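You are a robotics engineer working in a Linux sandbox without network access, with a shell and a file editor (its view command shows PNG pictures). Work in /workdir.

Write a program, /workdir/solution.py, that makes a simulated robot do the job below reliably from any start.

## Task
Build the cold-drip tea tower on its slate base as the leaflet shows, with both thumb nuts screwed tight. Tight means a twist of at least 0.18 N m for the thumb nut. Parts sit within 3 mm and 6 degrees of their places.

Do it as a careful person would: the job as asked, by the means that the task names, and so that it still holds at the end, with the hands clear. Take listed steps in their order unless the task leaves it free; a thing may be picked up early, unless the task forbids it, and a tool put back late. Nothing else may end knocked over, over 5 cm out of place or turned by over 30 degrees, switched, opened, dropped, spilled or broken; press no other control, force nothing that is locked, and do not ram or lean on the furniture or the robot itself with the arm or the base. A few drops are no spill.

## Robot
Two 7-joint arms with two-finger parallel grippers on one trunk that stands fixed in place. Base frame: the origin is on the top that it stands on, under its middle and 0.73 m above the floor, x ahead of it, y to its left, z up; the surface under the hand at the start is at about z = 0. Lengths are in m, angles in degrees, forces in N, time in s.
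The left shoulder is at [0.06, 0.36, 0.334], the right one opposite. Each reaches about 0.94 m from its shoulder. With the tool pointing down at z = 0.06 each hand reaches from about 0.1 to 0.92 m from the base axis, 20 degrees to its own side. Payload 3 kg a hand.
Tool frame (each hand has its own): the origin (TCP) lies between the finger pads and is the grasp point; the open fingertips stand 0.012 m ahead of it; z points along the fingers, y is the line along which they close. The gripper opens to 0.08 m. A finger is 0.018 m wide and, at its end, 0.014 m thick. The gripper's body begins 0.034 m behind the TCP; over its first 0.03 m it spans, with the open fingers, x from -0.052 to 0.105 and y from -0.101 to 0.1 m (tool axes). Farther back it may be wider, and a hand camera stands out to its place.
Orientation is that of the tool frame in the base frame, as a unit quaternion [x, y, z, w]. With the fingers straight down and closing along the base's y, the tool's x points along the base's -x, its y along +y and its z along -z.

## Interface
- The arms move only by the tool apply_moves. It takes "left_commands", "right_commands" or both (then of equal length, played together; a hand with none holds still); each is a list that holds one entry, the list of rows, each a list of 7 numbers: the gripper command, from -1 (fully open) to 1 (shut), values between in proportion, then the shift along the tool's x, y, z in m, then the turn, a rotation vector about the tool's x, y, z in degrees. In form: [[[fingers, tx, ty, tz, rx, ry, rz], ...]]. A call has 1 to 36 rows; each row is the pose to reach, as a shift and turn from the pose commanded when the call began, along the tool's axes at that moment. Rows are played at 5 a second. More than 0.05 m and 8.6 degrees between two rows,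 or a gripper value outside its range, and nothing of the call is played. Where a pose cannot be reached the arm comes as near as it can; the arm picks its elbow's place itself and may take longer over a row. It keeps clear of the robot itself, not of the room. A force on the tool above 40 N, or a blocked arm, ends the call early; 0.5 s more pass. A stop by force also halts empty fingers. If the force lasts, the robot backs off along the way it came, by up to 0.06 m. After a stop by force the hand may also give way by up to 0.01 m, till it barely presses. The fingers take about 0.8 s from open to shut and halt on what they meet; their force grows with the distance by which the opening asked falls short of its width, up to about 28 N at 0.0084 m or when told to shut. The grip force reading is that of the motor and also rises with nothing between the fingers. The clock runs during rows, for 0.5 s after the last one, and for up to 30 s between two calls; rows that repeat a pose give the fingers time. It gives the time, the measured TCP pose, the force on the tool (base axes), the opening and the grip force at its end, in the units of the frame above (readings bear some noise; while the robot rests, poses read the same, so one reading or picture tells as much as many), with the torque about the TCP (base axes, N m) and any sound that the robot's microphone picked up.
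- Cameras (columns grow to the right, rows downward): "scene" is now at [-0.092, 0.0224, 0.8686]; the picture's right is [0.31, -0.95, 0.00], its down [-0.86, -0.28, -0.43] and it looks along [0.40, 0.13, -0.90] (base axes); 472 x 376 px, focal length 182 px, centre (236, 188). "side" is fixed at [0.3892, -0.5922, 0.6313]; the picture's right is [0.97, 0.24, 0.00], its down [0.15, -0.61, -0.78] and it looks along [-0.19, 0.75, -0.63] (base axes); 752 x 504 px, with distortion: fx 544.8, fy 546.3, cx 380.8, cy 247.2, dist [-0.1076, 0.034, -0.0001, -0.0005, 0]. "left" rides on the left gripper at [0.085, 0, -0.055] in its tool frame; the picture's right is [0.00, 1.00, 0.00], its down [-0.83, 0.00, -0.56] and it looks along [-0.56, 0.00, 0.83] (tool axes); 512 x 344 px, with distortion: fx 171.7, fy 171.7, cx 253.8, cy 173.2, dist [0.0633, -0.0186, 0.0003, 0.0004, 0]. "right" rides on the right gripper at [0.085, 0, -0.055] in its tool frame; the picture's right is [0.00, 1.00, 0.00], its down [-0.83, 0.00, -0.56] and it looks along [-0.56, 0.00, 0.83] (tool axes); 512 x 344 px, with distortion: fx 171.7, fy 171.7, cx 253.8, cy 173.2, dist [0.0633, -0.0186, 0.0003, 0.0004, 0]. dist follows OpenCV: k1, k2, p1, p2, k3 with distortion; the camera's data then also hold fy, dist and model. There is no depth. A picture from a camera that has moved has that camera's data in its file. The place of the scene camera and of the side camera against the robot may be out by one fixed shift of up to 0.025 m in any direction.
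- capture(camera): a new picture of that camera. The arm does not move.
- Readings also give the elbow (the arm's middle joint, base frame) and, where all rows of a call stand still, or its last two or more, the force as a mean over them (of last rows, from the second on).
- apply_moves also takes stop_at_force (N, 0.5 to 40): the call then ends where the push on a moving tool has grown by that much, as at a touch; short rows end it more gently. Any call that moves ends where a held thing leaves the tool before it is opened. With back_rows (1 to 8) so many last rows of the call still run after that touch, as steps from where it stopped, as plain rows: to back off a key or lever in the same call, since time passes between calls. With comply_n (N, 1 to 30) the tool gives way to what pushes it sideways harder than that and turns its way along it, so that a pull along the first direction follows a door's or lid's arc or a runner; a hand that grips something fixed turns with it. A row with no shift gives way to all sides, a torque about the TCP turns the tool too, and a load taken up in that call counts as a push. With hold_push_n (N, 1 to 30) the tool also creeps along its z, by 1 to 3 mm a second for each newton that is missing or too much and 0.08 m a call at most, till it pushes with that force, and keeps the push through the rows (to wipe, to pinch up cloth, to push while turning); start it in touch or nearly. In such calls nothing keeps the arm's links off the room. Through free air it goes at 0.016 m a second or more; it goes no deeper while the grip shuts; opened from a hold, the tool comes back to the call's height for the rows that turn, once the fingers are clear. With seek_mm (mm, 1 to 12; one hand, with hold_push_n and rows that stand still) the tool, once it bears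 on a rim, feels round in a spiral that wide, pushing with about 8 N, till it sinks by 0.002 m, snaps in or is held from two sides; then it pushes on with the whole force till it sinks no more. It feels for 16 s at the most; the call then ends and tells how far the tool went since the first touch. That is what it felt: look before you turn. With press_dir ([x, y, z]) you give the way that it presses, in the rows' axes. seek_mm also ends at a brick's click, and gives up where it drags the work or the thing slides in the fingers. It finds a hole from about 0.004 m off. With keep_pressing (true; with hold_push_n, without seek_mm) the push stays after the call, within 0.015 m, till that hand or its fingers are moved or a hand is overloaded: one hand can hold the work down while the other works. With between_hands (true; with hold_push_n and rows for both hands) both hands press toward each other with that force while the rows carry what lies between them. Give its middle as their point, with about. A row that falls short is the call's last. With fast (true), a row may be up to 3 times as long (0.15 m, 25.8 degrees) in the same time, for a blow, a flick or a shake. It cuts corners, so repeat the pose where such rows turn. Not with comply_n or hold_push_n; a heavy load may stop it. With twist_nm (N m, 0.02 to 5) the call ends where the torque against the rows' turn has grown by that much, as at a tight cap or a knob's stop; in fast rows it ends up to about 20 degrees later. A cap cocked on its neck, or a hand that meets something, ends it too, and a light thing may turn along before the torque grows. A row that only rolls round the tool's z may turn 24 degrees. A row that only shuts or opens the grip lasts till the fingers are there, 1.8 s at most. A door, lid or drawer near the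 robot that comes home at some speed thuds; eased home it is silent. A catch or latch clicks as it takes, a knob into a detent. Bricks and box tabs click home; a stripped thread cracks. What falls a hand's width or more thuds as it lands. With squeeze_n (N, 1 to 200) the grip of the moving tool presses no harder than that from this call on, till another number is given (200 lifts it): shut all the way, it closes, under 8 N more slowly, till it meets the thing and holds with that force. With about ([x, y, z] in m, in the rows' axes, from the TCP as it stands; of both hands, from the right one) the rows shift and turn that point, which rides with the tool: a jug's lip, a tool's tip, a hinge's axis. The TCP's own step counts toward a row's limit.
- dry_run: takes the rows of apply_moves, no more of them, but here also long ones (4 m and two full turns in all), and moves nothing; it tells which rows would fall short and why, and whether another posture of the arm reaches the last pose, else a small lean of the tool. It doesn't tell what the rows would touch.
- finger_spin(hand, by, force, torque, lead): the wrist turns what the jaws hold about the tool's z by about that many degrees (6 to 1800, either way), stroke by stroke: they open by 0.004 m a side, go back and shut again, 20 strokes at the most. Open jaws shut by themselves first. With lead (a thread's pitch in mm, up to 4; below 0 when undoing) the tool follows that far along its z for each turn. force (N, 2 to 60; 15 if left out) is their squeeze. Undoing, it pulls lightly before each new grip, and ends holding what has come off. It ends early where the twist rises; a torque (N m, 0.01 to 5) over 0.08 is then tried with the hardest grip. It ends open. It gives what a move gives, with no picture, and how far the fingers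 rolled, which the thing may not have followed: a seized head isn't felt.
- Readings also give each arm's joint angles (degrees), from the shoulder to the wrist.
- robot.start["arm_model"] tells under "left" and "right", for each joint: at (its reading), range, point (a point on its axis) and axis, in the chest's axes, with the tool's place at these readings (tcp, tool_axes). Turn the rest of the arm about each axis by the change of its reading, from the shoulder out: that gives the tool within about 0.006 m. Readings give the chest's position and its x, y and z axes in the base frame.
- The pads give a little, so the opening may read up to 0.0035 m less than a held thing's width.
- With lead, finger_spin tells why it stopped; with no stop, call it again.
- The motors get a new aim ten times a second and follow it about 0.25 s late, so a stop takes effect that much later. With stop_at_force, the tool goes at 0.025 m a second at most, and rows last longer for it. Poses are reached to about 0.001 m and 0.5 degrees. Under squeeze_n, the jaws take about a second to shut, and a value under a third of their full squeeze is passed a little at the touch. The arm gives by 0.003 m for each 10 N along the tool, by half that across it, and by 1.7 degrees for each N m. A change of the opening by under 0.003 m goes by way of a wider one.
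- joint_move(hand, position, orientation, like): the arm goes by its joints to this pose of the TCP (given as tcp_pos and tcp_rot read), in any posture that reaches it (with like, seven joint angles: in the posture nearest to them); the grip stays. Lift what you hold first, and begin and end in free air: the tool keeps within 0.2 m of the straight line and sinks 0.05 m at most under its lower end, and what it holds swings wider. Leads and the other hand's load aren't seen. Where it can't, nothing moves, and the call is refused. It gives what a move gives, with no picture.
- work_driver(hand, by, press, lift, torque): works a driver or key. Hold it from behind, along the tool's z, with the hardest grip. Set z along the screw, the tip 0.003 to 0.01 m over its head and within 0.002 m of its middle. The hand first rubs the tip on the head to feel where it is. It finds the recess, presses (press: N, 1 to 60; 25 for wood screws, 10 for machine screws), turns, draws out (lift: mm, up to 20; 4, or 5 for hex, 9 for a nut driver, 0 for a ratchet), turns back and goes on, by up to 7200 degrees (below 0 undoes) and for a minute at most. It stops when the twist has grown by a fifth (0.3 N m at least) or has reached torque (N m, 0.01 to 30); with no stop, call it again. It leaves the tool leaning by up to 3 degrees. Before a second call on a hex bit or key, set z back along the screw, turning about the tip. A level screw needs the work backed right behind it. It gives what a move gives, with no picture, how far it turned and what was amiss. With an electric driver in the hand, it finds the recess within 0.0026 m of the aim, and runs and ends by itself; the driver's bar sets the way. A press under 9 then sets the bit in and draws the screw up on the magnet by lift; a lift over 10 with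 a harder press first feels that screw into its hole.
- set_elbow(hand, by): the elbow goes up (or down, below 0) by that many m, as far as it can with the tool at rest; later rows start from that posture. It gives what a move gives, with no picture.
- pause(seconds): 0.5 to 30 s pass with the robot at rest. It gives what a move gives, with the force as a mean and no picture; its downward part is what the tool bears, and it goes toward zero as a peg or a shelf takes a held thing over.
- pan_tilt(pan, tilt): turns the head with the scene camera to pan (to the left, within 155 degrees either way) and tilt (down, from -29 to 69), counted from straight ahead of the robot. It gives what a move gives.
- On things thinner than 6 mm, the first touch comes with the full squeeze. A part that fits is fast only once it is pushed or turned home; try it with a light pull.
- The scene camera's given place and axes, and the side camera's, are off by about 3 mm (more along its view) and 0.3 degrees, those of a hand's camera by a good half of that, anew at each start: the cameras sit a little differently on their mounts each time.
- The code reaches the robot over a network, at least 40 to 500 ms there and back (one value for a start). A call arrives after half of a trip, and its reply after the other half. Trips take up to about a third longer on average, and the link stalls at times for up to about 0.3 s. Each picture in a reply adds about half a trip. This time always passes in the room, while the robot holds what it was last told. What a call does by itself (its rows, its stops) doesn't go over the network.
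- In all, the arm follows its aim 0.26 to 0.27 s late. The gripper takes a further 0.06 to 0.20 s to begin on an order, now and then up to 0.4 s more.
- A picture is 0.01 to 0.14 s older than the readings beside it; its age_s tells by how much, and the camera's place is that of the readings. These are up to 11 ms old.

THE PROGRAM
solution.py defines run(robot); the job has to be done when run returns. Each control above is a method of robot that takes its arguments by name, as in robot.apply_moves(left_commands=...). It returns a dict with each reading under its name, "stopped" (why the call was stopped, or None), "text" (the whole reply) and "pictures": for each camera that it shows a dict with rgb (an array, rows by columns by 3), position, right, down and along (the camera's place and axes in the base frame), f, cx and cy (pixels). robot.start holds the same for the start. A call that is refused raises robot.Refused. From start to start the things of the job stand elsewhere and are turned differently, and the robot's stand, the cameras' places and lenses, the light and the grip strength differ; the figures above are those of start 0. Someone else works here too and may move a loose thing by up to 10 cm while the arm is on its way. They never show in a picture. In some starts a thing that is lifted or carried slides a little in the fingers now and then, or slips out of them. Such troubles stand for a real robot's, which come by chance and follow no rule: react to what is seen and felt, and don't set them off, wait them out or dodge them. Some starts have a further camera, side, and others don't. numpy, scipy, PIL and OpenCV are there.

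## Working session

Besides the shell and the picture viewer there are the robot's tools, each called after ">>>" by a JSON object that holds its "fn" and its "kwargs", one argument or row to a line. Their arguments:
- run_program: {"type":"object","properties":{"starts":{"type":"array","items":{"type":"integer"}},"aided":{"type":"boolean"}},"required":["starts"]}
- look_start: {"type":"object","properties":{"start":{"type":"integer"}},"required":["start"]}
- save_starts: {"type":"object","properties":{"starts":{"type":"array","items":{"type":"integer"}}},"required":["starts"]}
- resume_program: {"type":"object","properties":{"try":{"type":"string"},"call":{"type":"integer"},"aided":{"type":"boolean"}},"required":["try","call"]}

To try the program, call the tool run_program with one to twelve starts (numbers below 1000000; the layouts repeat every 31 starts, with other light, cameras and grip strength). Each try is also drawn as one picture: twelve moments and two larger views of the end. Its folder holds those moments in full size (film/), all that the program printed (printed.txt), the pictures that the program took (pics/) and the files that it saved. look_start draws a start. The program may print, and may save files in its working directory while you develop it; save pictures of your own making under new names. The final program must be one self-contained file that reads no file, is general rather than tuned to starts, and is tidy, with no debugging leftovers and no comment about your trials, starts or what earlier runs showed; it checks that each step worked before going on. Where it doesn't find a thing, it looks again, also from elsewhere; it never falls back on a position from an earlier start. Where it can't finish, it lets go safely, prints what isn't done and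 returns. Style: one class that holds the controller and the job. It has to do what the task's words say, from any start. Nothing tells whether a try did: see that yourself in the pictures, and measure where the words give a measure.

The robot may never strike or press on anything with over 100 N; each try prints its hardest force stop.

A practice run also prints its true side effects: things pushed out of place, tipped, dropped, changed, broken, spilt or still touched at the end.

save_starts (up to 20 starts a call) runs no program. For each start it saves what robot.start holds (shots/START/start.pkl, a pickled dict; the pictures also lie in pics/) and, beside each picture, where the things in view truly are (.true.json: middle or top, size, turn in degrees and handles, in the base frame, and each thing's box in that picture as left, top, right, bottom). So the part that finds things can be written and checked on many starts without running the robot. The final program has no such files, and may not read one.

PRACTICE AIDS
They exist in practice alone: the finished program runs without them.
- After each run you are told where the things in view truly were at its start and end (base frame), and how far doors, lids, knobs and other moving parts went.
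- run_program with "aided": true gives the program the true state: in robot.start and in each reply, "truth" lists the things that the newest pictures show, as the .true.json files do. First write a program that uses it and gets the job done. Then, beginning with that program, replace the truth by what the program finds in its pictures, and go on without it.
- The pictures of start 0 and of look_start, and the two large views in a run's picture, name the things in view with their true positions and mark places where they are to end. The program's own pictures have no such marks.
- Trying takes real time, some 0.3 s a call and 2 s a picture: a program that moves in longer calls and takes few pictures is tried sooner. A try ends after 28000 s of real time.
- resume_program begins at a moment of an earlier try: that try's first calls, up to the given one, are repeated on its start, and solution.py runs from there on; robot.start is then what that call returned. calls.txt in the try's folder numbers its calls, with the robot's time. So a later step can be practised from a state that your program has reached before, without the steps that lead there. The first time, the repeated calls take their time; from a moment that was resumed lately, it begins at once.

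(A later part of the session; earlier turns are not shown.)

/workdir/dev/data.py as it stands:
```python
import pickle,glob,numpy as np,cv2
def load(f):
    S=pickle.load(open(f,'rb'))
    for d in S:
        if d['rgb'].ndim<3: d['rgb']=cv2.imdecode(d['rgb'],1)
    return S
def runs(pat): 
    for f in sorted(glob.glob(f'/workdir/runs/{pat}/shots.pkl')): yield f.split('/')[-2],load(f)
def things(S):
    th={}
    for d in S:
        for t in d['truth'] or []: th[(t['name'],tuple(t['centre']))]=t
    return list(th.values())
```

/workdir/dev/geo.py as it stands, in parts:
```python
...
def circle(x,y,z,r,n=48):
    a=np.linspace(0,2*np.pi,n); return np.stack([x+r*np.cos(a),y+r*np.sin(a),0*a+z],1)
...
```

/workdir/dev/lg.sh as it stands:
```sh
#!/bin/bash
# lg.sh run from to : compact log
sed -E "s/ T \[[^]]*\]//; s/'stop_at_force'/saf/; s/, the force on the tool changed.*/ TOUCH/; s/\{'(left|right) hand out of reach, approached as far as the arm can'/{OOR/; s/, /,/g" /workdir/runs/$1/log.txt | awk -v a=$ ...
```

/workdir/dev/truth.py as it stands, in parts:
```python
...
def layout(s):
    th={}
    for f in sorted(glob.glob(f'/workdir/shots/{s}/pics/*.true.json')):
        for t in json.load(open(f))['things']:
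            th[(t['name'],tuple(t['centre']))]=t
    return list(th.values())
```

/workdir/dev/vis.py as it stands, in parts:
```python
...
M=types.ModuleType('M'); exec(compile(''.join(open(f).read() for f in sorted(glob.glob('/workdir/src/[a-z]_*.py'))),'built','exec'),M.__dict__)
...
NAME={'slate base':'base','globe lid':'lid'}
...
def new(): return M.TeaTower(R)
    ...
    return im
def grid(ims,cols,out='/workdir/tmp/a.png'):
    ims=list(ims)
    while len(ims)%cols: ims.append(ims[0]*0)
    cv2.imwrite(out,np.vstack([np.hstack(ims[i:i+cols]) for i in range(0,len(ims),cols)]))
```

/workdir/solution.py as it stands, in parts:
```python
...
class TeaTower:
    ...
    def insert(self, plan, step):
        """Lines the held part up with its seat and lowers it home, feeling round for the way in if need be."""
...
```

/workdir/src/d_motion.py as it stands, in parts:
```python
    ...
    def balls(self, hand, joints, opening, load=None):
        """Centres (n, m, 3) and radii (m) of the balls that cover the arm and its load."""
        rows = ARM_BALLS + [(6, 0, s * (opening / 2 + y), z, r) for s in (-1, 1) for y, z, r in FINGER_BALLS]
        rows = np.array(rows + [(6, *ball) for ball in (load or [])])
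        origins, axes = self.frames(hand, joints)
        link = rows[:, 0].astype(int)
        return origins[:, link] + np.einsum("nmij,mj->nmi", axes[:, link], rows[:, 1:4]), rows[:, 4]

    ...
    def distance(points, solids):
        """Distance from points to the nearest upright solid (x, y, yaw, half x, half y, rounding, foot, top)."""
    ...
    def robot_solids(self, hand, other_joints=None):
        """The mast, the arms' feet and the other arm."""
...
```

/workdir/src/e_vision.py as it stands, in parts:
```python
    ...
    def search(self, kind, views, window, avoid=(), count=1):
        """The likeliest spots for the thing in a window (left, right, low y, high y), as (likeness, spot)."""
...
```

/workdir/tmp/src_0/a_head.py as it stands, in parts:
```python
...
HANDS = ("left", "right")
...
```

```bash
cd /workdir && W=220 dev/lg.sh 021_start3 159 215 | sed -E 's/ q \[[^]]*\]//' | grep -v -E "BASEMET|SEEN" | cut -c1-170
```

```text
 159  368.1 PLACED pillar [0.7,-0.9] [0.02,0.11] tilt 0 yaw 79.0 93.0
 159  368.1 MARK ===== ('yoke',0,0.139,0.11)
 159  368.1 PLAN left lean 15 yaws 180.0 180.0 relay None at [426.0,433.9]
 160  377.1     r 36r  p [412.2,-687.6,295.0] [-35.6,0.2] F [0.6,-0.9,-1.0] w 0.0397 0.0  
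 161  382.2     r 22r  p [-51.3,-776.6,362.9] [-104.8,0.0] F [0.7,-0.4,0.8] w 0.0397 0.1  
 162  383.8     r joint_move  p [-51.3,-776.8,362.9] [-104.7,-0.1] F [0.5,-0.1,1.3] w 0.0397 0.2  
 163  385.4     r joint_move  p [-51.4,-776.6,362.3] [-104.7,-0.0] F [-0.8,-0.4,0.0] w 0.0397 0.0  
 164  393.4     l 36r  p [457.6,424.4,115.2] [-104.4,14.9] F [0.2,0.6,-0.2] w 0.0336 0.1  
 165  394.2     l 1r  p [458.0,427.1,116.6] [-104.4,14.9] F [0.5,0.2,0.2] w 0.0336 0.2  
 166  396.2     l joint_move  p [457.8,427.1,116.2] [-104.4,14.9] F [-0.5,0.2,-0.6] w 0.0336 0.0  
 167  396.2 FIND yoke True moved [-0.8,0.3] err [1.2,0.2] 0.5 z [0.0,0.014] tilt 0
 168  398.1     l 5r  p [457.8,425.1,46.9] [-104.4,14.9] F [-0.6,-0.4,0.3] w 0.0336 0.0  
 169  398.9     l 1r  p [456.2,426.8,47.0] [-104.4,14.9] F [-0.2,0.1,0.1] w 0.0336 0.0  
 170  399.8     l 1r  p [456.6,425.5,45.9] [-104.4,14.9] F [0.1,0.1,0.2] w 0.0336 0.0  
 171  399.8 FIND yoke True moved [0.0,0.2] err [1.2,0.4] 0.5 z [0.0,0.014] tilt 0
 172  400.8     l 1r  p [456.5,427.0,45.9] [-104.4,14.9] F [-0.4,0.2,0.9] w 0.0336 0.0  
 173  401.7     l 1r  p [456.3,427.3,47.0] [-104.4,14.9] F [0.2,-0.5,-1.0] w 0.0336 0.0  
 174  402.5     l 1r  p [456.4,426.1,46.9] [-104.4,14.9] F [-0.2,-0.5,-0.5] w 0.0336 0.0  
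 175  405.3     l 11r {saf: 3} p [456.9,425.2,16.3] [-104.4,14.9] F [-0.1,0.2,-1.1] w 0.0336 0.1  
 176  406.1     l 1r  p [456.6,426.0,16.4] [-104.4,14.9] F [0.0,0.1,0.0] w 0.0336 0.1  
 177  407.4     l 1r {'squeeze_n': 200} p [456.6,426.0,16.3] [-104.4,14.8] F [0.8,-0.6,-0.2] w 0.014 22.6  
 179  409.6     l 7r  p [455.0,426.3,117.2] [-104.4,14.9] F [0.5,0.4,-1.7] w 0.014 23.3  
 180  416.6     l 31r  p [259.5,101.0,180.2] [-86.8,15.1] F [0.2,0.6,-0.5] w 0.0139 22.6  
 181  418.7     l joint_move  p [259.5,101.3,180.3] [-87.0,14.9] F [0.2,-0.3,-0.3] w 0.0139 23.0  
 182  418.7 BASE [0.2286,0.1014,92.9275] err [1.6,0.4] -0.1 z [0.0,0.139] tilt 0
 182  418.7 HOLD yoke met 0.79 change [-0.2,-0.6,0.0] [-0.3,-0.2,-0.2] err [0.2,1.2,0.3] tilt 0
 183  419.9     l 1r  p [259.8,101.2,180.3] [-85.2,15.0] F [0.2,-0.6,0.1] w 0.0139 22.7  
 184  420.7     l 1r  p [259.2,101.3,181.2] [-85.2,15.0] F [0.3,0.4,-0.7] w 0.0139 22.4  
 185  421.7     l 2r  p [258.6,99.9,163.8] [-85.7,14.3] F [0.7,-0.1,-0.5] w 0.0139 23.0  
 186  422.6     l 1r  p [260.0,102.7,162.3] [-85.7,14.3] F [-1.2,-0.7,-0.8] w 0.0139 23.7  
 187  423.4     l 1r  p [259.1,101.4,164.5] [-85.7,14.3] F [-0.8,-0.2,-0.8] w 0.0139 22.9  
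 188  423.4 BASE [0.2279,0.101,92.8915] err [0.9,-0.0] -0.1 z [0.0,0.139] tilt 0
 188  423.4 HOLD yoke met 0.84 change [0.1,0.0,-0.1] [0.2,0.0,0.2] err [1.5,0.3,0.3] tilt 0
 189  424.5     l 1r  p [258.1,101.4,162.0] [-85.7,14.4] F [-1.4,0.0,-1.0] w 0.0139 22.9  
 190  426.2     l 8r {saf: 3} p [258.0,101.6,154.6] [-85.6,14.2] F [-0.2,0.1,0.4] w 0.0139 23.0 stopped in row 6 (left hand): the force on the tool changed by as much as 
 191  427.4     l 18r {saf: 4} p [258.0,101.5,154.5] [-85.7,14.2] F [-0.2,-0.3,0.8] w 0.0139 23.2 stopped in row 3 (left hand): the force on the tool changed by as much a
 191  427.4 LOWERED 0.0282
 192  428.5     l 18r {saf: 4} p [257.7,102.3,154.8] [-85.6,14.2] F [-0.1,-1.8,0.4] w 0.0139 23.2 stopped in row 2 (left hand): the force on the tool changed by as much a
 192  428.5 LOWERED 0.0285
 193  429.3     l 1r  p [257.4,103.9,162.7] [-85.7,14.4] F [-0.7,-0.3,-0.7] w 0.0139 22.8  
 194  430.2     l 1r  p [257.7,100.7,163.6] [-85.7,14.4] F [-0.2,-0.1,-0.9] w 0.0139 23.1  
 195  431.0     l 1r  p [259.3,100.3,162.7] [-85.7,14.4] F [0.5,0.7,0.0] w 0.0139 23.0  
 196  431.9     l 1r  p [259.0,101.3,163.7] [-85.7,14.3] F [0.1,0.5,-0.7] w 0.0139 22.9  
 197  431.9 BASE [0.2279,0.1012,92.8858] err [0.9,0.2] -0.1 z [0.0,0.139] tilt 0
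 197  431.9 HOLD yoke met 0.83 change [-0.0,0.0,0.5] [0.5,-0.2,-0.0] err [0.4,0.4,-0.6] tilt 1
 198  433.0     l 1r  p [258.3,99.9,161.3] [-85.7,14.4] F [0.1,-0.2,-0.4] w 0.0139 23.0  
 199  433.8     l 1r  p [259.1,101.2,162.0] [-85.7,14.4] F [0.5,-0.8,0.4] w 0.0139 22.6  
 200  435.6     l 8r {saf: 3} p [259.0,101.2,155.3] [-85.7,14.3] F [0.2,0.6,0.3] w 0.0139 23.1 stopped in row 5 (left hand): the force on the tool changed by as much as w
 201  436.7     l 18r {saf: 4} p [259.0,101.1,155.2] [-85.7,14.3] F [-0.7,-0.5,0.5] w 0.0139 22.6 stopped in row 3 (left hand): the force on the tool changed by as much a
 201  436.7 LOWERED 0.0292
 202  437.8     l 18r {saf: 4} p [259.0,101.0,155.2] [-85.7,14.3] F [-0.4,-0.5,1.4] w 0.0139 23.1 stopped in row 2 (left hand): the force on the tool changed by as much a
 202  437.8 LOWERED 0.0292
 203  438.6     l 1r  p [258.1,102.2,163.3] [-85.7,14.4] F [-0.1,0.3,-0.5] w 0.0139 22.2  
 204  439.4     l 1r  p [258.2,101.0,163.1] [-85.7,14.4] F [-0.2,-0.5,0.3] w 0.0139 22.9  
 205  439.4 BASE [0.2277,0.101,92.8727] err [0.7,0.0] -0.1 z [0.0,0.139] tilt 0
 205  439.4 HOLD yoke met 0.81 change [-0.1,0.3,0.2] [0.1,-0.1,-0.2] err [0.7,1.0,0.1] tilt 0
 206  440.6     l 1r  p [260.7,99.9,161.3] [-85.7,14.4] F [-0.6,0.2,-0.3] w 0.0139 22.9  
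 207  441.4     l 1r  p [259.3,100.6,162.3] [-85.7,14.4] F [0.2,0.3,0.0] w 0.0139 22.5  
 208  442.2     l 1r  p [260.5,100.8,161.1] [-85.7,14.4] F [-0.3,-0.2,-0.7] w 0.0139 23.0  
 209  443.0     l 1r  p [260.4,101.8,161.8] [-85.7,14.4] F [0.1,-0.4,-0.2] w 0.0139 23.4  
 210  445.3     l 8r {saf: 3} p [260.7,101.1,149.3] [-85.6,14.3] F [1.0,-0.9,-1.4] w 0.0139 23.0 stopped in row 8 (left hand): the force on the tool changed by as much as
 211  446.6     l 15r {saf: 4} p [260.6,101.4,148.2] [-85.5,14.2] F [0.3,-0.6,0.3] w 0.0139 23.2 stopped in row 3 (left hand): the force on the tool changed by as much as
 211  446.6 LOWERED 0.0224
 212  447.7     l 15r {saf: 4} p [260.7,101.4,148.0] [-85.5,14.1] F [-0.4,-1.4,-1.1] w 0.0139 22.9 stopped in row 2 (left hand): the force on the tool changed by as much 
 212  447.7 LOWERED 0.0222
 213  448.5     l 1r  p [260.4,102.8,163.6] [-85.8,14.2] F [1.1,0.6,-0.3] w 0.0142 23.2  
 214  449.4     l 1r  p [258.5,101.3,163.1] [-85.8,14.2] F [0.2,-0.3,0.3] w 0.0142 23.2  
 215  449.4 BASE [0.2278,0.101,92.8411] err [0.8,-0.0] -0.2 z [0.0,0.139] tilt 0
 215  449.4 HOLD yoke met 0.77 change [1.0,-0.1,0.0] [0.3,-6.1,0.4] err [0.7,0.2,0.3] tilt 6
```

```bash
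cd /workdir && sed -n 183,190p runs/021_start3/calls.txt | cut -c1-300; cat dev/m_fine.py; ls runs | sed 's/_start.*//' | uniq -c | tr '\n' ' '
```

```text
183 419.9 s apply_moves
184 420.7 s apply_moves
185 421.7 s apply_moves
186 422.6 s apply_moves
187 423.4 s apply_moves
188 423.5 s capture
189 424.5 s apply_moves
190 426.2 s apply_moves
class Main(Dev):
    def main(s):
        h='left'
        for hand in HANDS: s.rise(hand, max(0.36 - s.pose(hand)[0][2], 0))
        s.use(h); b=[t for t in s.robot.start['truth'] if t['name']=='slate base'][0]; s.base=np.array([*b['centre'][:2],b['yaw']]); s.leaflet=np.array([.64,0,0])
        s.calibrate(h)
        s.travel(h,np.array([*s.base[:2]+(0.03,-.02),.2]),-40)
        cmd=np.zeros(6)
        def rec(tag):
            s.view(h); s.shots[-1].update(tag=tag,cmd=cmd.copy(),q=s.state[h+'_joint angles'])
        def step(d,n=1,rep=0,tag=''):
            d=np.array(d,float); rows=[[-1,*(d*[.001,.001,.001,1,1,1]*min(i+1,n)/n).tolist()] for i in range(n+rep)]
            s.call('apply_moves',left_commands=[rows]); cmd[:]+=d; rec(tag)
        for _ in range(2): s.call('pause',seconds=.5); rec('pause')
        for ax,size in ((0,.4),(1,.4),(4,.1),(5,.1)):
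            for sg in (1,-1):
                for _ in range(6): step(np.eye(6)[ax]*size*sg,tag='small')
        for _ in range(6): step((0,0,3,0,0,0),n=2,tag='vert')
        for ax in (0,1):
            for sg in (1,-1): step(np.eye(6)[ax]*8*sg,n=4,tag='big')
      1 002       1 004       1 005       1 006       6 007      12 008       6 009       1 010       1 011       1 012       4 013       4 014       1 015       1 016       1 017       1 018       1 019       1 020      12 021 
```

```bash
cd /workdir && grep -l "'small'\|small" runs/01*/solution.py; for r in $(grep -l "tag='small'" runs/01*/solution.py); do d=$(dirname $r); python3 - $d <<'P'
import sys,pickle,numpy as np
sys.path.insert(0,'dev')
np.set_printoptions(precision=2,suppress=True,linewidth=200)
from scipy.spatial.transform import Rotation
S=pickle.load(open(sys.argv[1]+'/shots.pkl','rb'))
S=[d for d in S if 'cmd' in d]
p0,R0=S[0]['left_pose']
for d in S:
    p,R=d['left_pose']; m=np.r_[R0.T@(p-p0)*1000,Rotation.from_matrix(R0.T@R).as_rotvec(degrees=True)]
    print(d['tag'],d['cmd'],m-d['cmd'])
P
done | cut -c1-110 | head -70
```

```text
runs/010_start4/solution.py
runs/011_start11/solution.py
runs/014_start0/solution.py
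runs/014_start11/solution.py
runs/014_start28/solution.py
runs/014_start4/solution.py
runs/015_start28/solution.py
runs/016_start28/solution.py
runs/017_start28/solution.py
runs/018_start28/solution.py
runs/019_start28/solution.py
pause [0. 0. 0. 0. 0. 0.] [0. 0. 0. 0. 0. 0.]
pause [0. 0. 0. 0. 0. 0.] [0. 0. 0. 0. 0. 0.]
small [0.4 0.  0.  0.  0.  0. ] [-0.4 -0.  -0.1  0.   0.   0. ]
small [0.8 0.  0.  0.  0.  0. ] [-0.8  0.   0.   0.   0.   0. ]
small [1.2 0.  0.  0.  0.  0. ] [ 0.14  0.05 -0.1   0.    0.    0.  ]
small [1.6 0.  0.  0.  0.  0. ] [-0.26  0.05  0.    0.    0.    0.  ]
small [2. 0. 0. 0. 0. 0.] [-0.66  0.05  0.    0.    0.    0.  ]
small [2.4 0.  0.  0.  0.  0. ] [-0.08 -0.51 -1.    0.    0.    0.  ]
small [2. 0. 0. 0. 0. 0.] [-0.46  0.28 -0.9   0.    0.    0.  ]
small [1.6 0.  0.  0.  0.  0. ] [ 0.01  0.21 -0.9   0.    0.    0.  ]
small [1.2 0.  0.  0.  0.  0. ] [ 0.41  0.21 -0.9   0.    0.    0.  ]
small [0.8 0.  0.  0.  0.  0. ] [ 0.81  0.21 -0.9   0.    0.    0.  ]
small [0.4 0.  0.  0.  0.  0. ] [ 0.02  0.03 -0.7   0.    0.    0.  ]
small [0. 0. 0. 0. 0. 0.] [ 0.42  0.03 -0.8   0.    0.    0.  ]
small [0.  0.4 0.  0.  0.  0. ] [-0.69  0.17 -0.8   0.    0.    0.  ]
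small [0.  0.8 0.  0.  0.  0. ] [-0.63 -0.15 -0.7   0.    0.    0.  ]
small [0.  1.2 0.  0.  0.  0. ] [-0.07  0.42 -0.51  0.   -0.   -0.11]
small [0.  1.6 0.  0.  0.  0. ] [-0.06 -0.12 -0.51  0.    0.    0.  ]
small [0. 2. 0. 0. 0. 0.] [-0.06 -0.52 -0.51  0.    0.    0.  ]
small [0.  2.4 0.  0.  0.  0. ] [ 0.8  -0.2  -0.61  0.   -0.   -0.11]
small [0. 2. 0. 0. 0. 0.] [ 0.   -0.44 -0.61  0.    0.    0.  ]
small [0.  1.6 0.  0.  0.  0. ] [ 0.08 -0.1  -0.61  0.    0.    0.  ]
small [0.  1.2 0.  0.  0.  0. ] [ 0.08  0.3  -0.61  0.    0.    0.  ]
small [0.  0.8 0.  0.  0.  0. ] [ 0.01 -0.94 -0.5   0.    0.    0.  ]
small [0.  0.4 0.  0.  0.  0. ] [ 0.  -0.4 -0.5  0.   0.   0. ]
small [0. 0. 0. 0. 0. 0.] [ 0.  -0.  -0.5  0.   0.   0. ]
small [0.  0.  0.  0.  0.1 0. ] [ 0.  -0.  -0.5  0.  -0.1  0. ]
small [0.  0.  0.  0.  0.2 0. ] [ 0.  -0.  -0.5  0.  -0.2  0. ]
small [0.  0.  0.  0.  0.3 0. ] [ 0.  -0.  -0.5  0.  -0.3  0. ]
small [0.  0.  0.  0.  0.4 0. ] [ 0.  -0.  -0.5  0.  -0.4  0. ]
small [0.  0.  0.  0.  0.5 0. ] [-0.14 -0.01 -0.5  -0.39 -0.24 -0.  ]
small [0.  0.  0.  0.  0.6 0. ] [-0.06 -0.08 -0.5  -0.39 -0.34 -0.  ]
small [0.  0.  0.  0.  0.5 0. ] [-0.14 -0.01 -0.5  -0.39 -0.24 -0.  ]
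small [0.  0.  0.  0.  0.4 0. ] [-0.06 -0.08 -0.5  -0.39 -0.14 -0.  ]
small [0.  0.  0.  0.  0.3 0. ] [-0.14 -0.01 -0.5  -0.39 -0.04 -0.  ]
small [0.  0.  0.  0.  0.2 0. ] [-0.14 -0.01 -0.5  -0.39  0.06 -0.  ]
small [0.  0.  0.  0.  0.1 0. ] [ 0.13  0.15 -0.4   0.   -0.1  -0.11]
small [0. 0. 0. 0. 0. 0.] [-0.01  0.14 -0.4   0.   -0.    0.  ]
small [0.  0.  0.  0.  0.  0.1] [-0.01  0.14 -0.4   0.   -0.   -0.1 ]
small [0.  0.  0.  0.  0.  0.2] [-0.01  0.14 -0.4   0.   -0.   -0.2 ]
small [0.  0.  0.  0.  0.  0.3] [-0.01  0.14 -0.4   0.    0.    0.21]
small [0.  0.  0.  0.  0.  0.4] [-0.01  0.14 -0.4   0.    0.    0.11]
small [0.  0.  0.  0.  0.  0.5] [-0.01  0.14 -0.4   0.    0.    0.01]
small [0.  0.  0.  0.  0.  0.6] [-0.01  0.14 -0.4   0.    0.   -0.09]
small [0.  0.  0.  0.  0.  0.5] [-0.01  0.14 -0.4   0.    0.    0.01]
small [0.  0.  0.  0.  0.  0.4] [-0.01  0.14 -0.4   0.    0.    0.11]
small [0.  0.  0.  0.  0.  0.3] [-0.01  0.14 -0.4   0.    0.    0.21]
small [0.  0.  0.  0.  0.  0.2] [-0.01  0.14 -0.4   0.    0.    0.31]
small [0.  0.  0.  0.  0.  0.1] [-0.01  0.14 -0.4   0.    0.    0.41]
small [0. 0. 0. 0. 0. 0.] [-0.01  0.14 -0.3   0.   -0.   -0.  ]
vert [0. 0. 3. 0. 0. 0.] [ 0.06  0.09 -0.7   0.   -0.   -0.  ]
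vert [0. 0. 6. 0. 0. 0.] [ 0.33  0.27 -0.2   0.   -0.   -0.  ]
vert [0. 0. 9. 0. 0. 0.] [ 0.14  0.05 -0.2   0.   -0.   -0.  ]
vert [ 0.  0. 12.  0.  0.  0.] [-0.1   0.26  0.2   0.   -0.   -0.  ]
vert [ 0.  0. 15.  0.  0.  0.] [ 0.04  0.28 -0.3   0.   -0.   -0.  ]
vert [ 0.  0. 18.  0.  0.  0.] [ 0.11  0.38  0.2   0.   -0.   -0.  ]
big [ 8.  0. 18.  0.  0.  0.] [ 0.33 -0.24  0.11  0.   -0.   -0.  ]
big [ 0.  0. 18.  0.  0.  0.] [ 0.13  0.87  0.3   0.   -0.   -0.  ]
big [ 0.  8. 18.  0.  0.  0.] [ 0.71 -0.05 -0.53  0.   -0.   -0.11]
big [ 0.  0. 18.  0.  0.  0.] [ 0.29 -0.04 -0.2  -0.04 -0.11  0.  ]Traceback (most recent call last):
  File "<stdin>", line 7, in <module>
IndexError: list index out of range
```

```bash
cd /workdir && cat > tmp/guard.py <<'P'
import sys,re,glob; sys.path.insert(0,'dev')
from vis import *
T=new()
for f in sorted(glob.glob('runs/021*/log.txt'))+sorted(glob.glob('runs/014*/log.txt')):
    q={}; last=None
    for l in open(f):
        m=re.match(r'\s*(\d+)\s+\S+\s+([lr]) .* p (\[.*?\]) (\[.*?\]) F .* w (\S+) .* q (\[.*?\])(.*)',l)
        if not m: continue
        h={'l':'left','r':'right'}[m[2]]; q[h]=np.radians(eval(m[6]))
        if 'meet' in m[7] and len(q)==2:
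            if last==m[3][:12]: continue
            last=m[3][:12]
            o=M.HANDS[h=='left']; S=T.robot_solids(h,q[o][None]); c,r=T.balls(h,q[h][None],float(m[5])); c=c[0]
            G=np.array([T.distance(c[4:],[s])-r[4:] for s in S]); i,j=np.unravel_index(G.argmin(),G.shape)
            print(f[5:16],m[1],h,m[3],m[4],'gap %.3f'%G.min(),'solid',i,np.round(S[i],2),'ball',j+4,c[j+4],re.search('would meet[^;,\']*',m[7])[0])
P
python3 tmp/guard.py | cut -c1-250; grep -h "meet" runs/021_start6/log.txt | head -2 | cut -c150-700
```

```text
021_start1/ 459 right [93.4, 207.8, 115.0] [-29.9, 14.9] gap 0.031 solid 11 [0.06 0.36 0.   0.   0.   0.06 0.   0.3 ] ball 58 [0.13 0.29 0.16] would meet the robot
021_start1/ 460 right [93.3, 207.9, 115.2] [-30.0, 14.9] gap 0.031 solid 11 [0.06 0.36 0.   0.   0.   0.06 0.   0.3 ] ball 58 [0.13 0.29 0.16] would meet the robot
021_start1/ 461 right [93.4, 208.1, 113.9] [-30.0, 14.9] gap 0.030 solid 11 [0.06 0.36 0.   0.   0.   0.06 0.   0.3 ] ball 63 [0.04 0.24 0.2 ] would meet the robot
021_start6/ 464 right [216.9, 288.6, 112.0] [100.0, -15.2] gap 0.032 solid 11 [0.06 0.36 0.   0.   0.   0.06 0.   0.3 ] ball 44 [0.12 0.27 0.16] would meet the robot
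021_start6/ 497 right [217.7, 289.3, 127.1] [-99.9, 24.9] gap 0.018 solid 11 [0.06 0.36 0.   0.   0.   0.06 0.   0.3 ] ball 45 [0.13 0.3  0.17] would meet the robot
021_start6/ 638 left [54.4, -196.6, 113.4] [40.0, 15.0] gap 0.033 solid 15 [ 0.06 -0.36  0.    0.    0.    0.06  0.    0.3 ] ball 45 [ 0.11 -0.27  0.16] would meet the robot
021_start6/ 663 left [55.5, -197.5, 113.7] [-139.8, -15.4] gap -0.040 solid 5 [-0.07  0.    0.    0.    0.    0.03  0.4   0.5 ] ball 7 [-0.01  0.02  0.49] would meet the robot
021_start6/ 664 left [55.4, -197.5, 113.9] [-139.8, -15.4] gap -0.040 solid 5 [-0.07  0.    0.    0.    0.    0.03  0.4   0.5 ] ball 7 [-0.01  0.02  0.49] would meet the robot
021_start6/ 666 left [55.3, -197.5, 113.8] [-139.8, -15.4] gap -0.040 solid 5 [-0.07  0.    0.    0.    0.    0.03  0.4   0.5 ] ball 7 [-0.01  0.02  0.49] would meet the robot
021_start6/ 691 left [55.0, -199.8, 119.9] [30.0, 35.0] gap -0.041 solid 5 [-0.07  0.    0.    0.    0.    0.03  0.4   0.5 ] ball 7 [-0.01  0.01  0.48] would meet the robot
021_start6/ 692 left [54.9, -199.7, 119.8] [30.0, 35.0] gap -0.041 solid 5 [-0.07  0.    0.    0.    0.    0.03  0.4   0.5 ] ball 7 [-0.01  0.01  0.48] would meet the robot
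021_start6/ 722 left [58.3, -9.8, 140.4] [-129.8, -0.0] gap -0.013 solid 3 [-0.04  0.    0.    0.    0.    0.03  0.2   0.3 ] ball 16 [0.   0.04 0.28] would meet the robot
right hand out of reach, approached as far as the arm can': "row 4 (row 4: the arm would meet the robot's body; short by 0.01 m and 0.0 degrees)"}
right hand out of reach, approached as far as the arm can': "row 1 (row 1: the arm would meet the robot's body; short by 0.012 m and 0.0 degrees)"}
```

```bash
cd /workdir && cat dev/truth.py; cat > tmp/lay.py <<'P'
import sys; sys.path.insert(0,'dev')
from vis import *
from truth import layout
im=np.full((700,1200,3),255,np.uint8)
f=lambda x,y:(int(600-y*900),int(640-x*900))
for y in (.36,-.36): cv2.circle(im,f(.06,y),int(.072*900),(0,0,0),1)
cv2.circle(im,f(0,0),int(.055*900),(0,0,0),1)
for n in range(31):
    for t in layout(n):
        k=NAME.get(t['name'],t['name'])
        if k in('leaflet',): continue
        x,y=t['centre'][:2]
        cv2.putText(im,(k.split()[-1][:2] if k!='base' else 'B')+str(n),(f(x,y)[0]-10,f(x,y)[1]+4),0,0.36,(0,0,200) if k=='base' else (90,40,0),1,cv2.LINE_AA)
cv2.imwrite('tmp/a.png',im)
P
python3 tmp/lay.py
```

```text
import pickle,json,glob,numpy as np
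def layout(s):
    th={}
    for f in sorted(glob.glob(f'/workdir/shots/{s}/pics/*.true.json')):
        for t in json.load(open(f))['things']:
            th[(t['name'],tuple(t['centre']))]=t
    return list(th.values())
```

View /workdir/tmp/a.png

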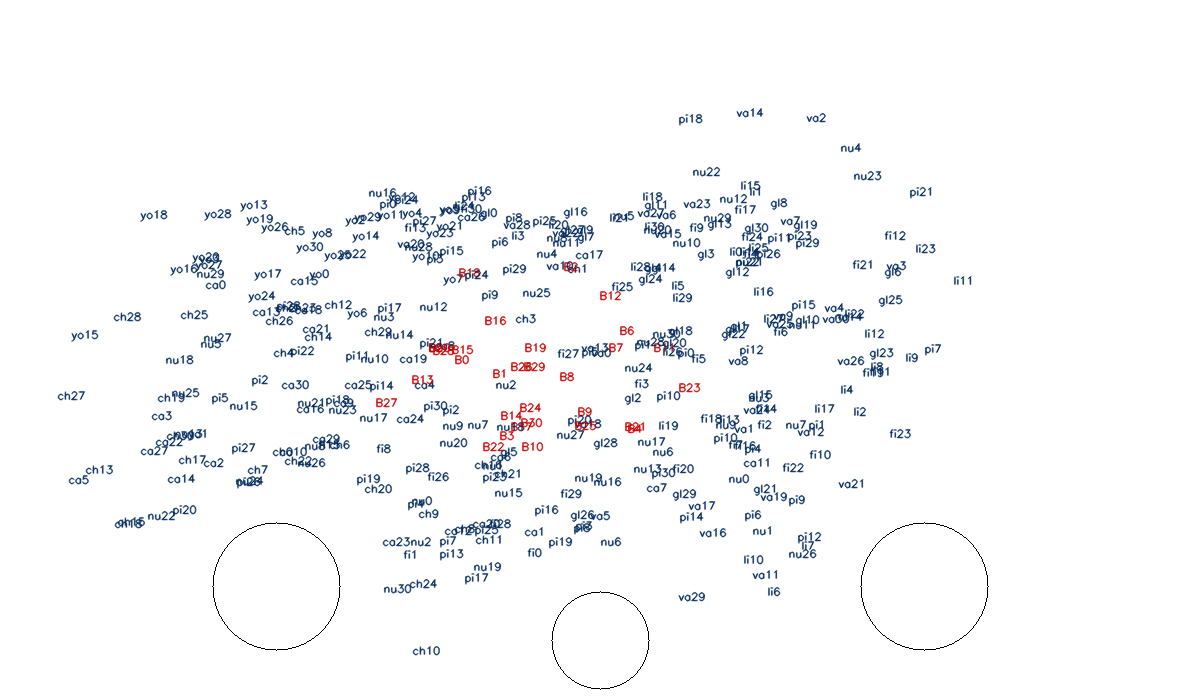

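```bash
cd /workdir && hop(){ dev/lg.sh $1 $2 $3 | grep -E "BASE |HOLD|LOWERED|saf: 3" | sed -E 's/.*BASE .*err (\[[^]]*\]) ([-0-9.]+).*/\nB\1\2/; s/.*HOLD.*met ([0-9.]+) change (.*) err (.*)/ H \1 \2 e\3/; s/.*LOWERED / L/; s/.* p (\[[^]]*\]).*/ p\1/' | tr -d '\n' | sed 's/B\[/\nB[/g'; echo; }; hop 021_start10 222 345; echo; hop 021_start0 308 430; echo;  W=200 dev/lg.sh 021_start3 790 826 | sed -E 's/ q \[[^]]*\]//' | grep -v BASEMET | cut -c1-200 | tail -22
```

```text
 p[440.1,-91.4,17.1]
B[-0.9,0.4]-0.0 H 0.94 [1.0,0.3,-0.1] [0.0,0.0,-0.0] e[-1.0,-1.3,-0.3] tilt 0
B[-0.8,0.2]-0.4 H 0.93 [0.5,0.3,-0.3] [0.0,0.0,0.0] e[-0.6,-1.6,0.5] tilt 0 L0.008 L0.008
B[-0.7,0.4]-0.3 H 0.90 [0.5,0.4,-0.4] [0.0,0.3,-0.0] e[-0.6,-1.3,0.2] tilt 0 L0.0074 L0.0072
B[-0.6,0.3]-0.4 H 0.92 [0.6,0.4,-0.6] [0.0,0.4,-0.0] e[-0.4,-1.4,0.2] tilt 1 L0.0077 L0.0075
B[-0.8,0.5]-0.2 H 0.93 [0.9,0.4,-0.2] [0.0,0.3,-0.0] e[-0.2,-1.4,0.5] tilt 1 L0.008 L0.0081
B[-0.9,0.6]-0.2 H 0.91 [0.9,0.4,-0.4] [0.0,0.3,-0.0] e[-0.7,-1.6,0.6] tilt 1 L0.008 L0.008
B[-0.7,0.7]-0.3 H 0.89 [1.0,0.5,-0.2] [0.0,0.2,-0.0] e[-0.1,-1.3,-0.2] tilt 1 L0.0075 L0.0074
B[-0.9,0.5]-0.2 H 0.92 [1.0,0.5,-0.3] [0.0,0.2,0.0] e[-0.9,-1.2,0.4] tilt 1 L0.0065 L0.0064
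B[-0.9,0.8]-0.3 H 0.89 [0.7,0.4,-0.3] [0.0,0.2,-0.0] e[-0.4,-1.2,0.2] tilt 1 L0.008 L0.008
B[-1.0,0.5]-0.1 H 0.89 [0.7,0.4,-0.3] [0.0,0.3,-0.0] e[-0.8,-1.3,0.1] tilt 1 L0.0077 L0.0077
B[-0.7,0.7]-0.3 H 0.93 [0.8,0.4,-0.3] [0.0,0.4,-0.0] e[-1.0,-1.5,0.2] tilt 2 L0.0077 L0.0077
B[-0.8,0.3]-0.2 H 0.92 [0.7,0.3,-0.4] [0.0,0.3,0.0] e[-0.2,-1.2,0.2] tilt 2 L0.0081 L0.0079
B[-0.7,0.3]-0.3 H 0.93 [0.7,0.4,-0.4] [0.0,0.3,0.0] e[-0.2,-1.5,-0.4] tilt 2 L0.0078 L0.0079
B[-0.9,0.8]-0.2 H 0.92 [1.0,0.4,-0.1] [0.0,0.3,0.0] e[-1.0,-1.1,-0.5] tilt 2 L0.0076 L0.0073
B[-0.8,0.4]-0.4 H 0.95 [0.6,0.4,-0.5] [0.0,0.4,-0.0] e[-0.3,-1.6,-0.4] tilt 2 L0.0064 L0.0048 L0.0005
B[-0.5,-0.5]0.3

 p[185.4,-152.8,15.9]
B[1.6,0.4]-0.0 H 0.45 [-1.0,0.2,1.5] [0.0,-0.3,0.0] e[0.2,0.5,0.1] tilt 0
B[1.5,0.4]0.0 H 0.35 [0.3,0.2,-0.3] [0.0,-0.3,-0.0] e[-0.7,0.5,0.7] tilt 0 L0.0074 L0.0073
B[1.6,0.2]0.1 H 0.39 [0.3,0.3,-0.2] [0.0,-0.0,-0.0] e[-0.3,0.4,-0.1] tilt 0 L0.0075 L0.0073
B[1.6,0.4]0.0 H 0.37 [0.3,0.3,-0.3] [0.0,-0.0,0.0] e[-0.4,-0.2,-0.1] tilt 0 L0.008 L0.008
B[1.5,0.3]0.0 H 0.35 [0.3,0.2,-0.2] [0.0,-0.3,-0.0] e[-0.5,0.3,0.1] tilt 0 L0.0069 L0.0069
B[1.7,0.3]0.0 H 0.36 [0.5,0.3,-0.4] [0.0,-0.1,-0.0] e[-0.4,-0.2,0.1] tilt 0 L0.0073 L0.0071
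B[1.7,0.2]0.0 H 0.39 [0.4,0.2,-0.4] [0.0,-0.3,-0.0] e[-0.3,-0.1,-0.3] tilt 0 L0.0063 L0.0059
B[1.7,0.4]0.0 H 0.38 [0.3,0.2,-0.4] [0.0,-0.1,0.0] e[-0.6,0.0,-0.1] tilt 0 L0.0071 L0.0069
B[1.4,0.6]0.0 H 0.35 [0.2,0.3,-0.6] [0.0,-0.2,-0.0] e[-0.0,0.5,0.4] tilt 0 L0.0081 L0.0081
B[1.4,0.6]0.0 H 0.39 [0.2,0.3,-0.4] [0.0,-0.1,-0.0] e[-0.2,0.0,-0.4] tilt 0 L0.0079 L0.0081
B[1.6,0.3]0.1 H 0.37 [0.4,0.3,-0.2] [0.0,-0.2,-0.0] e[-0.1,-0.1,-0.3] tilt 0 L0.008 L0.008
B[1.5,0.3]0.1 H 0.36 [0.3,0.2,-0.4] [0.0,-0.1,-0.0] e[-0.2,0.6,-0.1] tilt 0 L0.0064 L0.0065
B[1.5,0.3]0.0 H 0.37 [0.5,0.2,-0.4] [0.0,-0.1,-0.0] e[-1.0,0.4,-0.1] tilt 0 L0.0004
B[1.8,0.1]0.3 p[382.5,155.0,143.9]

 809 1599.5     r 8r  p [225.2,163.7,144.5] [-111.9,0.0] F [0.7,0.4,1.4] w 0.0397 0.0  
 810 1608.3     r finger_spin {'by': 170.0,'lead': 1.25,'force': 10,'torque': 0.25} p [227.3,173.0,144.4] [77.7,-0.2] F [-0.3,-0.5,-0.3] w 0.0417 0.0  {'fingers rolled': 170.
 811 1610.5     r 8r  p [227.8,172.7,144.6] [-112.2,0.2] F [1.0,-0.1,-0.9] w 0.0396 0.1  
 812 1619.3     r finger_spin {'by': 170.0,'lead': 1.25,'force': 10,'torque': 0.25} p [224.8,163.8,143.9] [77.7,0.1] F [0.7,-0.8,-0.1] w 0.0416 0.0  {'fingers rolled': 170.0,
 813 1621.5     r 8r  p [223.9,163.8,144.0] [-112.0,0.3] F [0.0,0.1,-0.2] w 0.0403 0.0  
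 814 1630.7     r finger_spin {'by': 170.0,'lead': 1.25,'force': 10,'torque': 0.25} p [227.1,173.9,142.9] [77.5,-0.1] F [0.2,0.1,0.2] w 0.0417 0.1  {'fingers rolled': 170.0,'
 815 1632.9     r 8r  p [226.6,173.4,144.9] [-112.0,0.2] F [-1.0,-0.6,-1.0] w 0.0398 0.1  
 816 1668.8     r finger_spin {'by': 170.0,'lead': 1.25,'force': 10,'torque': 0.25} p [229.9,166.5,147.2] [177.6,0.9] F [-0.4,0.3,-0.5] w 0.0001 16.0 the grip shut on nothi
 817 1670.2     r 4r  p [229.8,168.5,145.6] [-112.4,0.4] F [-2.3,8.2,2.4] w 0.041 2.7  
 818 1671.4     r 1r {'squeeze_n': 200} p [230.2,165.6,143.7] [-112.6,-0.1] F [-0.6,0.2,0.6] w 0.0002 13.8  
 819 1676.3     r 21r {'twist_nm': 0.36} p [229.1,166.0,143.6] [-152.3,0.5] F [-0.7,0.4,-0.2] w 0.0002 14.0  
 820 1677.5     r 1r  p [229.0,166.0,143.5] [-152.3,0.5] F [0.2,0.3,0.7] w 0.04 0.0  
 820 1677.5 TIGHTEN 0.36 None
 821 1678.5     r 2r  p [229.1,168.0,145.5] [-112.4,0.4] F [-1.3,7.2,-0.9] w 0.0409 2.2  
 822 1679.8     r 1r {'squeeze_n': 200} p [229.3,166.3,144.3] [-112.6,-0.2] F [0.1,-0.5,-0.2] w 0.0005 14.9  
 823 1684.6     r 21r {'twist_nm': 0.27} p [229.7,167.2,144.9] [-152.8,0.7] F [0.4,-0.1,-0.7] w 0.0005 14.8  
 824 1685.8     r 1r  p [229.7,167.2,144.8] [-152.8,0.7] F [0.2,0.5,-0.1] w 0.0399 0.0  
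 824 1685.8 TIGHTEN 0.27 None
 825 1686.8     r 2r  p [231.6,166.8,143.9] [-111.6,0.2] F [-0.2,0.1,-0.4] w 0.0401 0.4  
 826 1690.8     r finger_spin {'by': 170.0,'lead': 1.25,'force': 10,'torque': 0.25} p [230.8,166.4,143.4] [-112.3,0.2] F [-0.3,-0.4,0.6] w 0.0 18.5 the jaws are shut,and h
 826 1690.8 SETBACK the thumb nut is not on its rod
 826 1690.8 MARK recover
```

```bash
cd /workdir && W=240 dev/lg.sh 021_start3 775 809 | sed -E "s/ q \[[^]]*\]//; s/\{'by.*0.25\}//" | grep -v BASEMET | cut -c1-150 | tail -42; grep "816 1668" runs/021_start3/log.txt | cut -c200-700
```

```text
 775 1461.4     r 11r {saf: 4} p [224.4,167.6,151.1] [33.1,25.0] F [0.8,1.3,-1.0] w 0.0262 22.8 stopped in row 9 (right hand): the force on the tool c
 775 1461.4 LOWERED 0.0004
 776 1462.4     r 1r  p [224.5,167.6,152.1] [33.1,25.0] F [-0.5,-0.4,-0.3] w 0.0403 0.0  
 777 1463.8     r 4r  p [225.6,166.9,213.1] [33.0,24.9] F [0.7,-0.1,0.2] w 0.0403 0.1  
 778 1463.8 PLACED thumb nut [0.4,0.0] [0.131,0.152] tilt 0 yaw -142.0 92.0
 778 1463.8 MARK screw
 779 1472.8     r 36r  p [157.0,-45.7,217.3] [-165.5,6.1] F [-0.3,0.3,0.6] w 0.0456 0.2  
 780 1477.8     r 22r  p [226.1,167.8,191.5] [-112.6,0.1] F [0.4,0.8,0.0] w 0.0456 0.0  
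 781 1479.3     r joint_move  p [226.2,168.0,191.3] [-112.6,0.1] F [0.2,-0.2,0.8] w 0.0456 0.0  
 782 1479.3 BASE [0.2276,0.0966,91.8385] err [0.6,-1.4] -0.2 z [0.0,0.139] tilt 0
 783 1480.7     r 2r  p [224.3,166.0,170.4] [-112.6,0.1] F [0.2,-1.1,-0.5] w 0.0456 0.0  
 784 1481.5     r 1r  p [225.5,166.7,170.0] [-112.6,0.2] F [0.3,-0.1,-1.1] w 0.0456 0.2  
 785 1484.0     r 9r {saf: 3} p [226.4,167.9,142.8] [-112.6,0.1] F [-0.6,-0.2,-0.3] w 0.0456 0.0  
 786 1484.8     r 1r  p [225.2,165.6,143.9] [-112.6,0.1] F [-0.6,-0.2,0.8] w 0.0456 0.1  
 787 1485.6     r 1r  p [225.2,165.7,144.0] [-112.6,0.1] F [0.5,0.0,-1.2] w 0.0456 0.0  
 788 1486.5     r 1r  p [225.5,167.4,144.8] [-112.6,0.1] F [0.6,0.0,-0.5] w 0.0456 0.0  
 789 1487.3     r 1r  p [225.5,166.4,144.6] [-112.6,0.1] F [-0.2,-0.3,0.6] w 0.0456 0.0  
 790 1496.4     r finger_spin  p [225.2,169.3,144.0] [77.3,0.0] F [-0.9,0.0,-0.2] w 0.0417 0.1  {'fingers rolled': 170.0,'strokes': 2}
 791 1498.6     r 8r  p [224.9,170.6,143.8] [-112.0,0.3] F [-0.8,-0.4,-0.5] w 0.0399 0.0  
 792 1507.4     r finger_spin  p [225.0,165.7,144.2] [77.7,-0.0] F [-0.8,-0.3,-0.4] w 0.0409 0.2  {'fingers rolled': 170.0,'strokes': 2}
 793 1509.6     r 8r  p [225.5,165.7,144.4] [-112.2,0.2] F [-0.3,-0.3,0.2] w 0.0399 0.0  
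 794 1518.7     r finger_spin  p [225.6,170.2,144.2] [77.5,0.1] F [0.0,0.3,-0.6] w 0.0416 0.0  {'fingers rolled': 170.0,'strokes': 2}
 795 1520.9     r 8r  p [225.7,170.7,143.5] [-112.2,0.4] F [0.8,0.5,1.0] w 0.0395 0.1  
 796 1529.7     r finger_spin  p [225.4,165.0,144.2] [77.5,-0.0] F [0.5,0.3,0.6] w 0.0416 0.1  {'fingers rolled': 170.0,'strokes': 2}
 797 1532.1     r 8r  p [225.0,165.0,143.9] [-112.0,0.3] F [-0.7,0.5,0.1] w 0.0395 0.1  
 798 1541.2     r finger_spin  p [225.9,170.8,143.9] [77.3,-0.2] F [0.2,0.1,0.1] w 0.0408 0.1  {'fingers rolled': 170.0,'strokes': 2}
 799 1543.4     r 8r  p [225.8,170.5,143.8] [-111.9,0.1] F [-0.7,0.1,-1.0] w 0.0402 0.0  
 800 1552.2     r finger_spin  p [224.6,165.5,143.1] [77.9,-0.2] F [0.8,0.1,0.8] w 0.0419 0.1  {'fingers rolled': 170.0,'strokes': 2}
 801 1554.4     r 8r  p [224.8,165.5,144.6] [-112.2,0.2] F [0.3,0.3,0.3] w 0.0396 0.1  
 802 1563.2     r finger_spin  p [224.4,171.0,144.9] [77.7,-0.1] F [-0.1,-1.2,0.0] w 0.0415 0.1  {'fingers rolled': 170.0,'strokes': 2}
 803 1565.4     r 8r  p [224.2,171.0,143.0] [-112.0,0.3] F [-0.1,-0.2,0.1] w 0.04 0.1  
 804 1574.5     r finger_spin  p [225.2,164.9,142.9] [77.2,-0.2] F [0.4,0.3,0.3] w 0.0411 0.1  {'fingers rolled': 170.0,'strokes': 2}
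 805 1576.8     r 8r  p [225.3,165.1,143.3] [-111.8,-0.0] F [-0.3,-0.5,-0.4] w 0.0398 0.0  
 806 1585.8     r finger_spin  p [224.7,172.0,143.6] [77.7,-0.0] F [-0.3,0.9,-0.1] w 0.0418 0.2  {'fingers rolled': 170.0,'strokes': 2}
 807 1588.1     r 8r  p [225.6,173.0,144.3] [-112.2,0.4] F [0.1,0.2,0.0] w 0.0398 0.0  
 808 1597.2     r finger_spin  p [225.2,163.8,144.5] [77.5,-0.1] F [-0.8,-0.3,0.0] w 0.0419 0.0  {'fingers rolled': 170.0,'strokes': 2}
 809 1599.5     r 8r  p [225.2,163.7,144.5] [-111.9,0.0] F [0.7,0.4,1.4] w 0.0397 0.0  
 -29, 41, -86] the grip shut on nothing {'fingers rolled': 146.0, 'strokes': 3}
```

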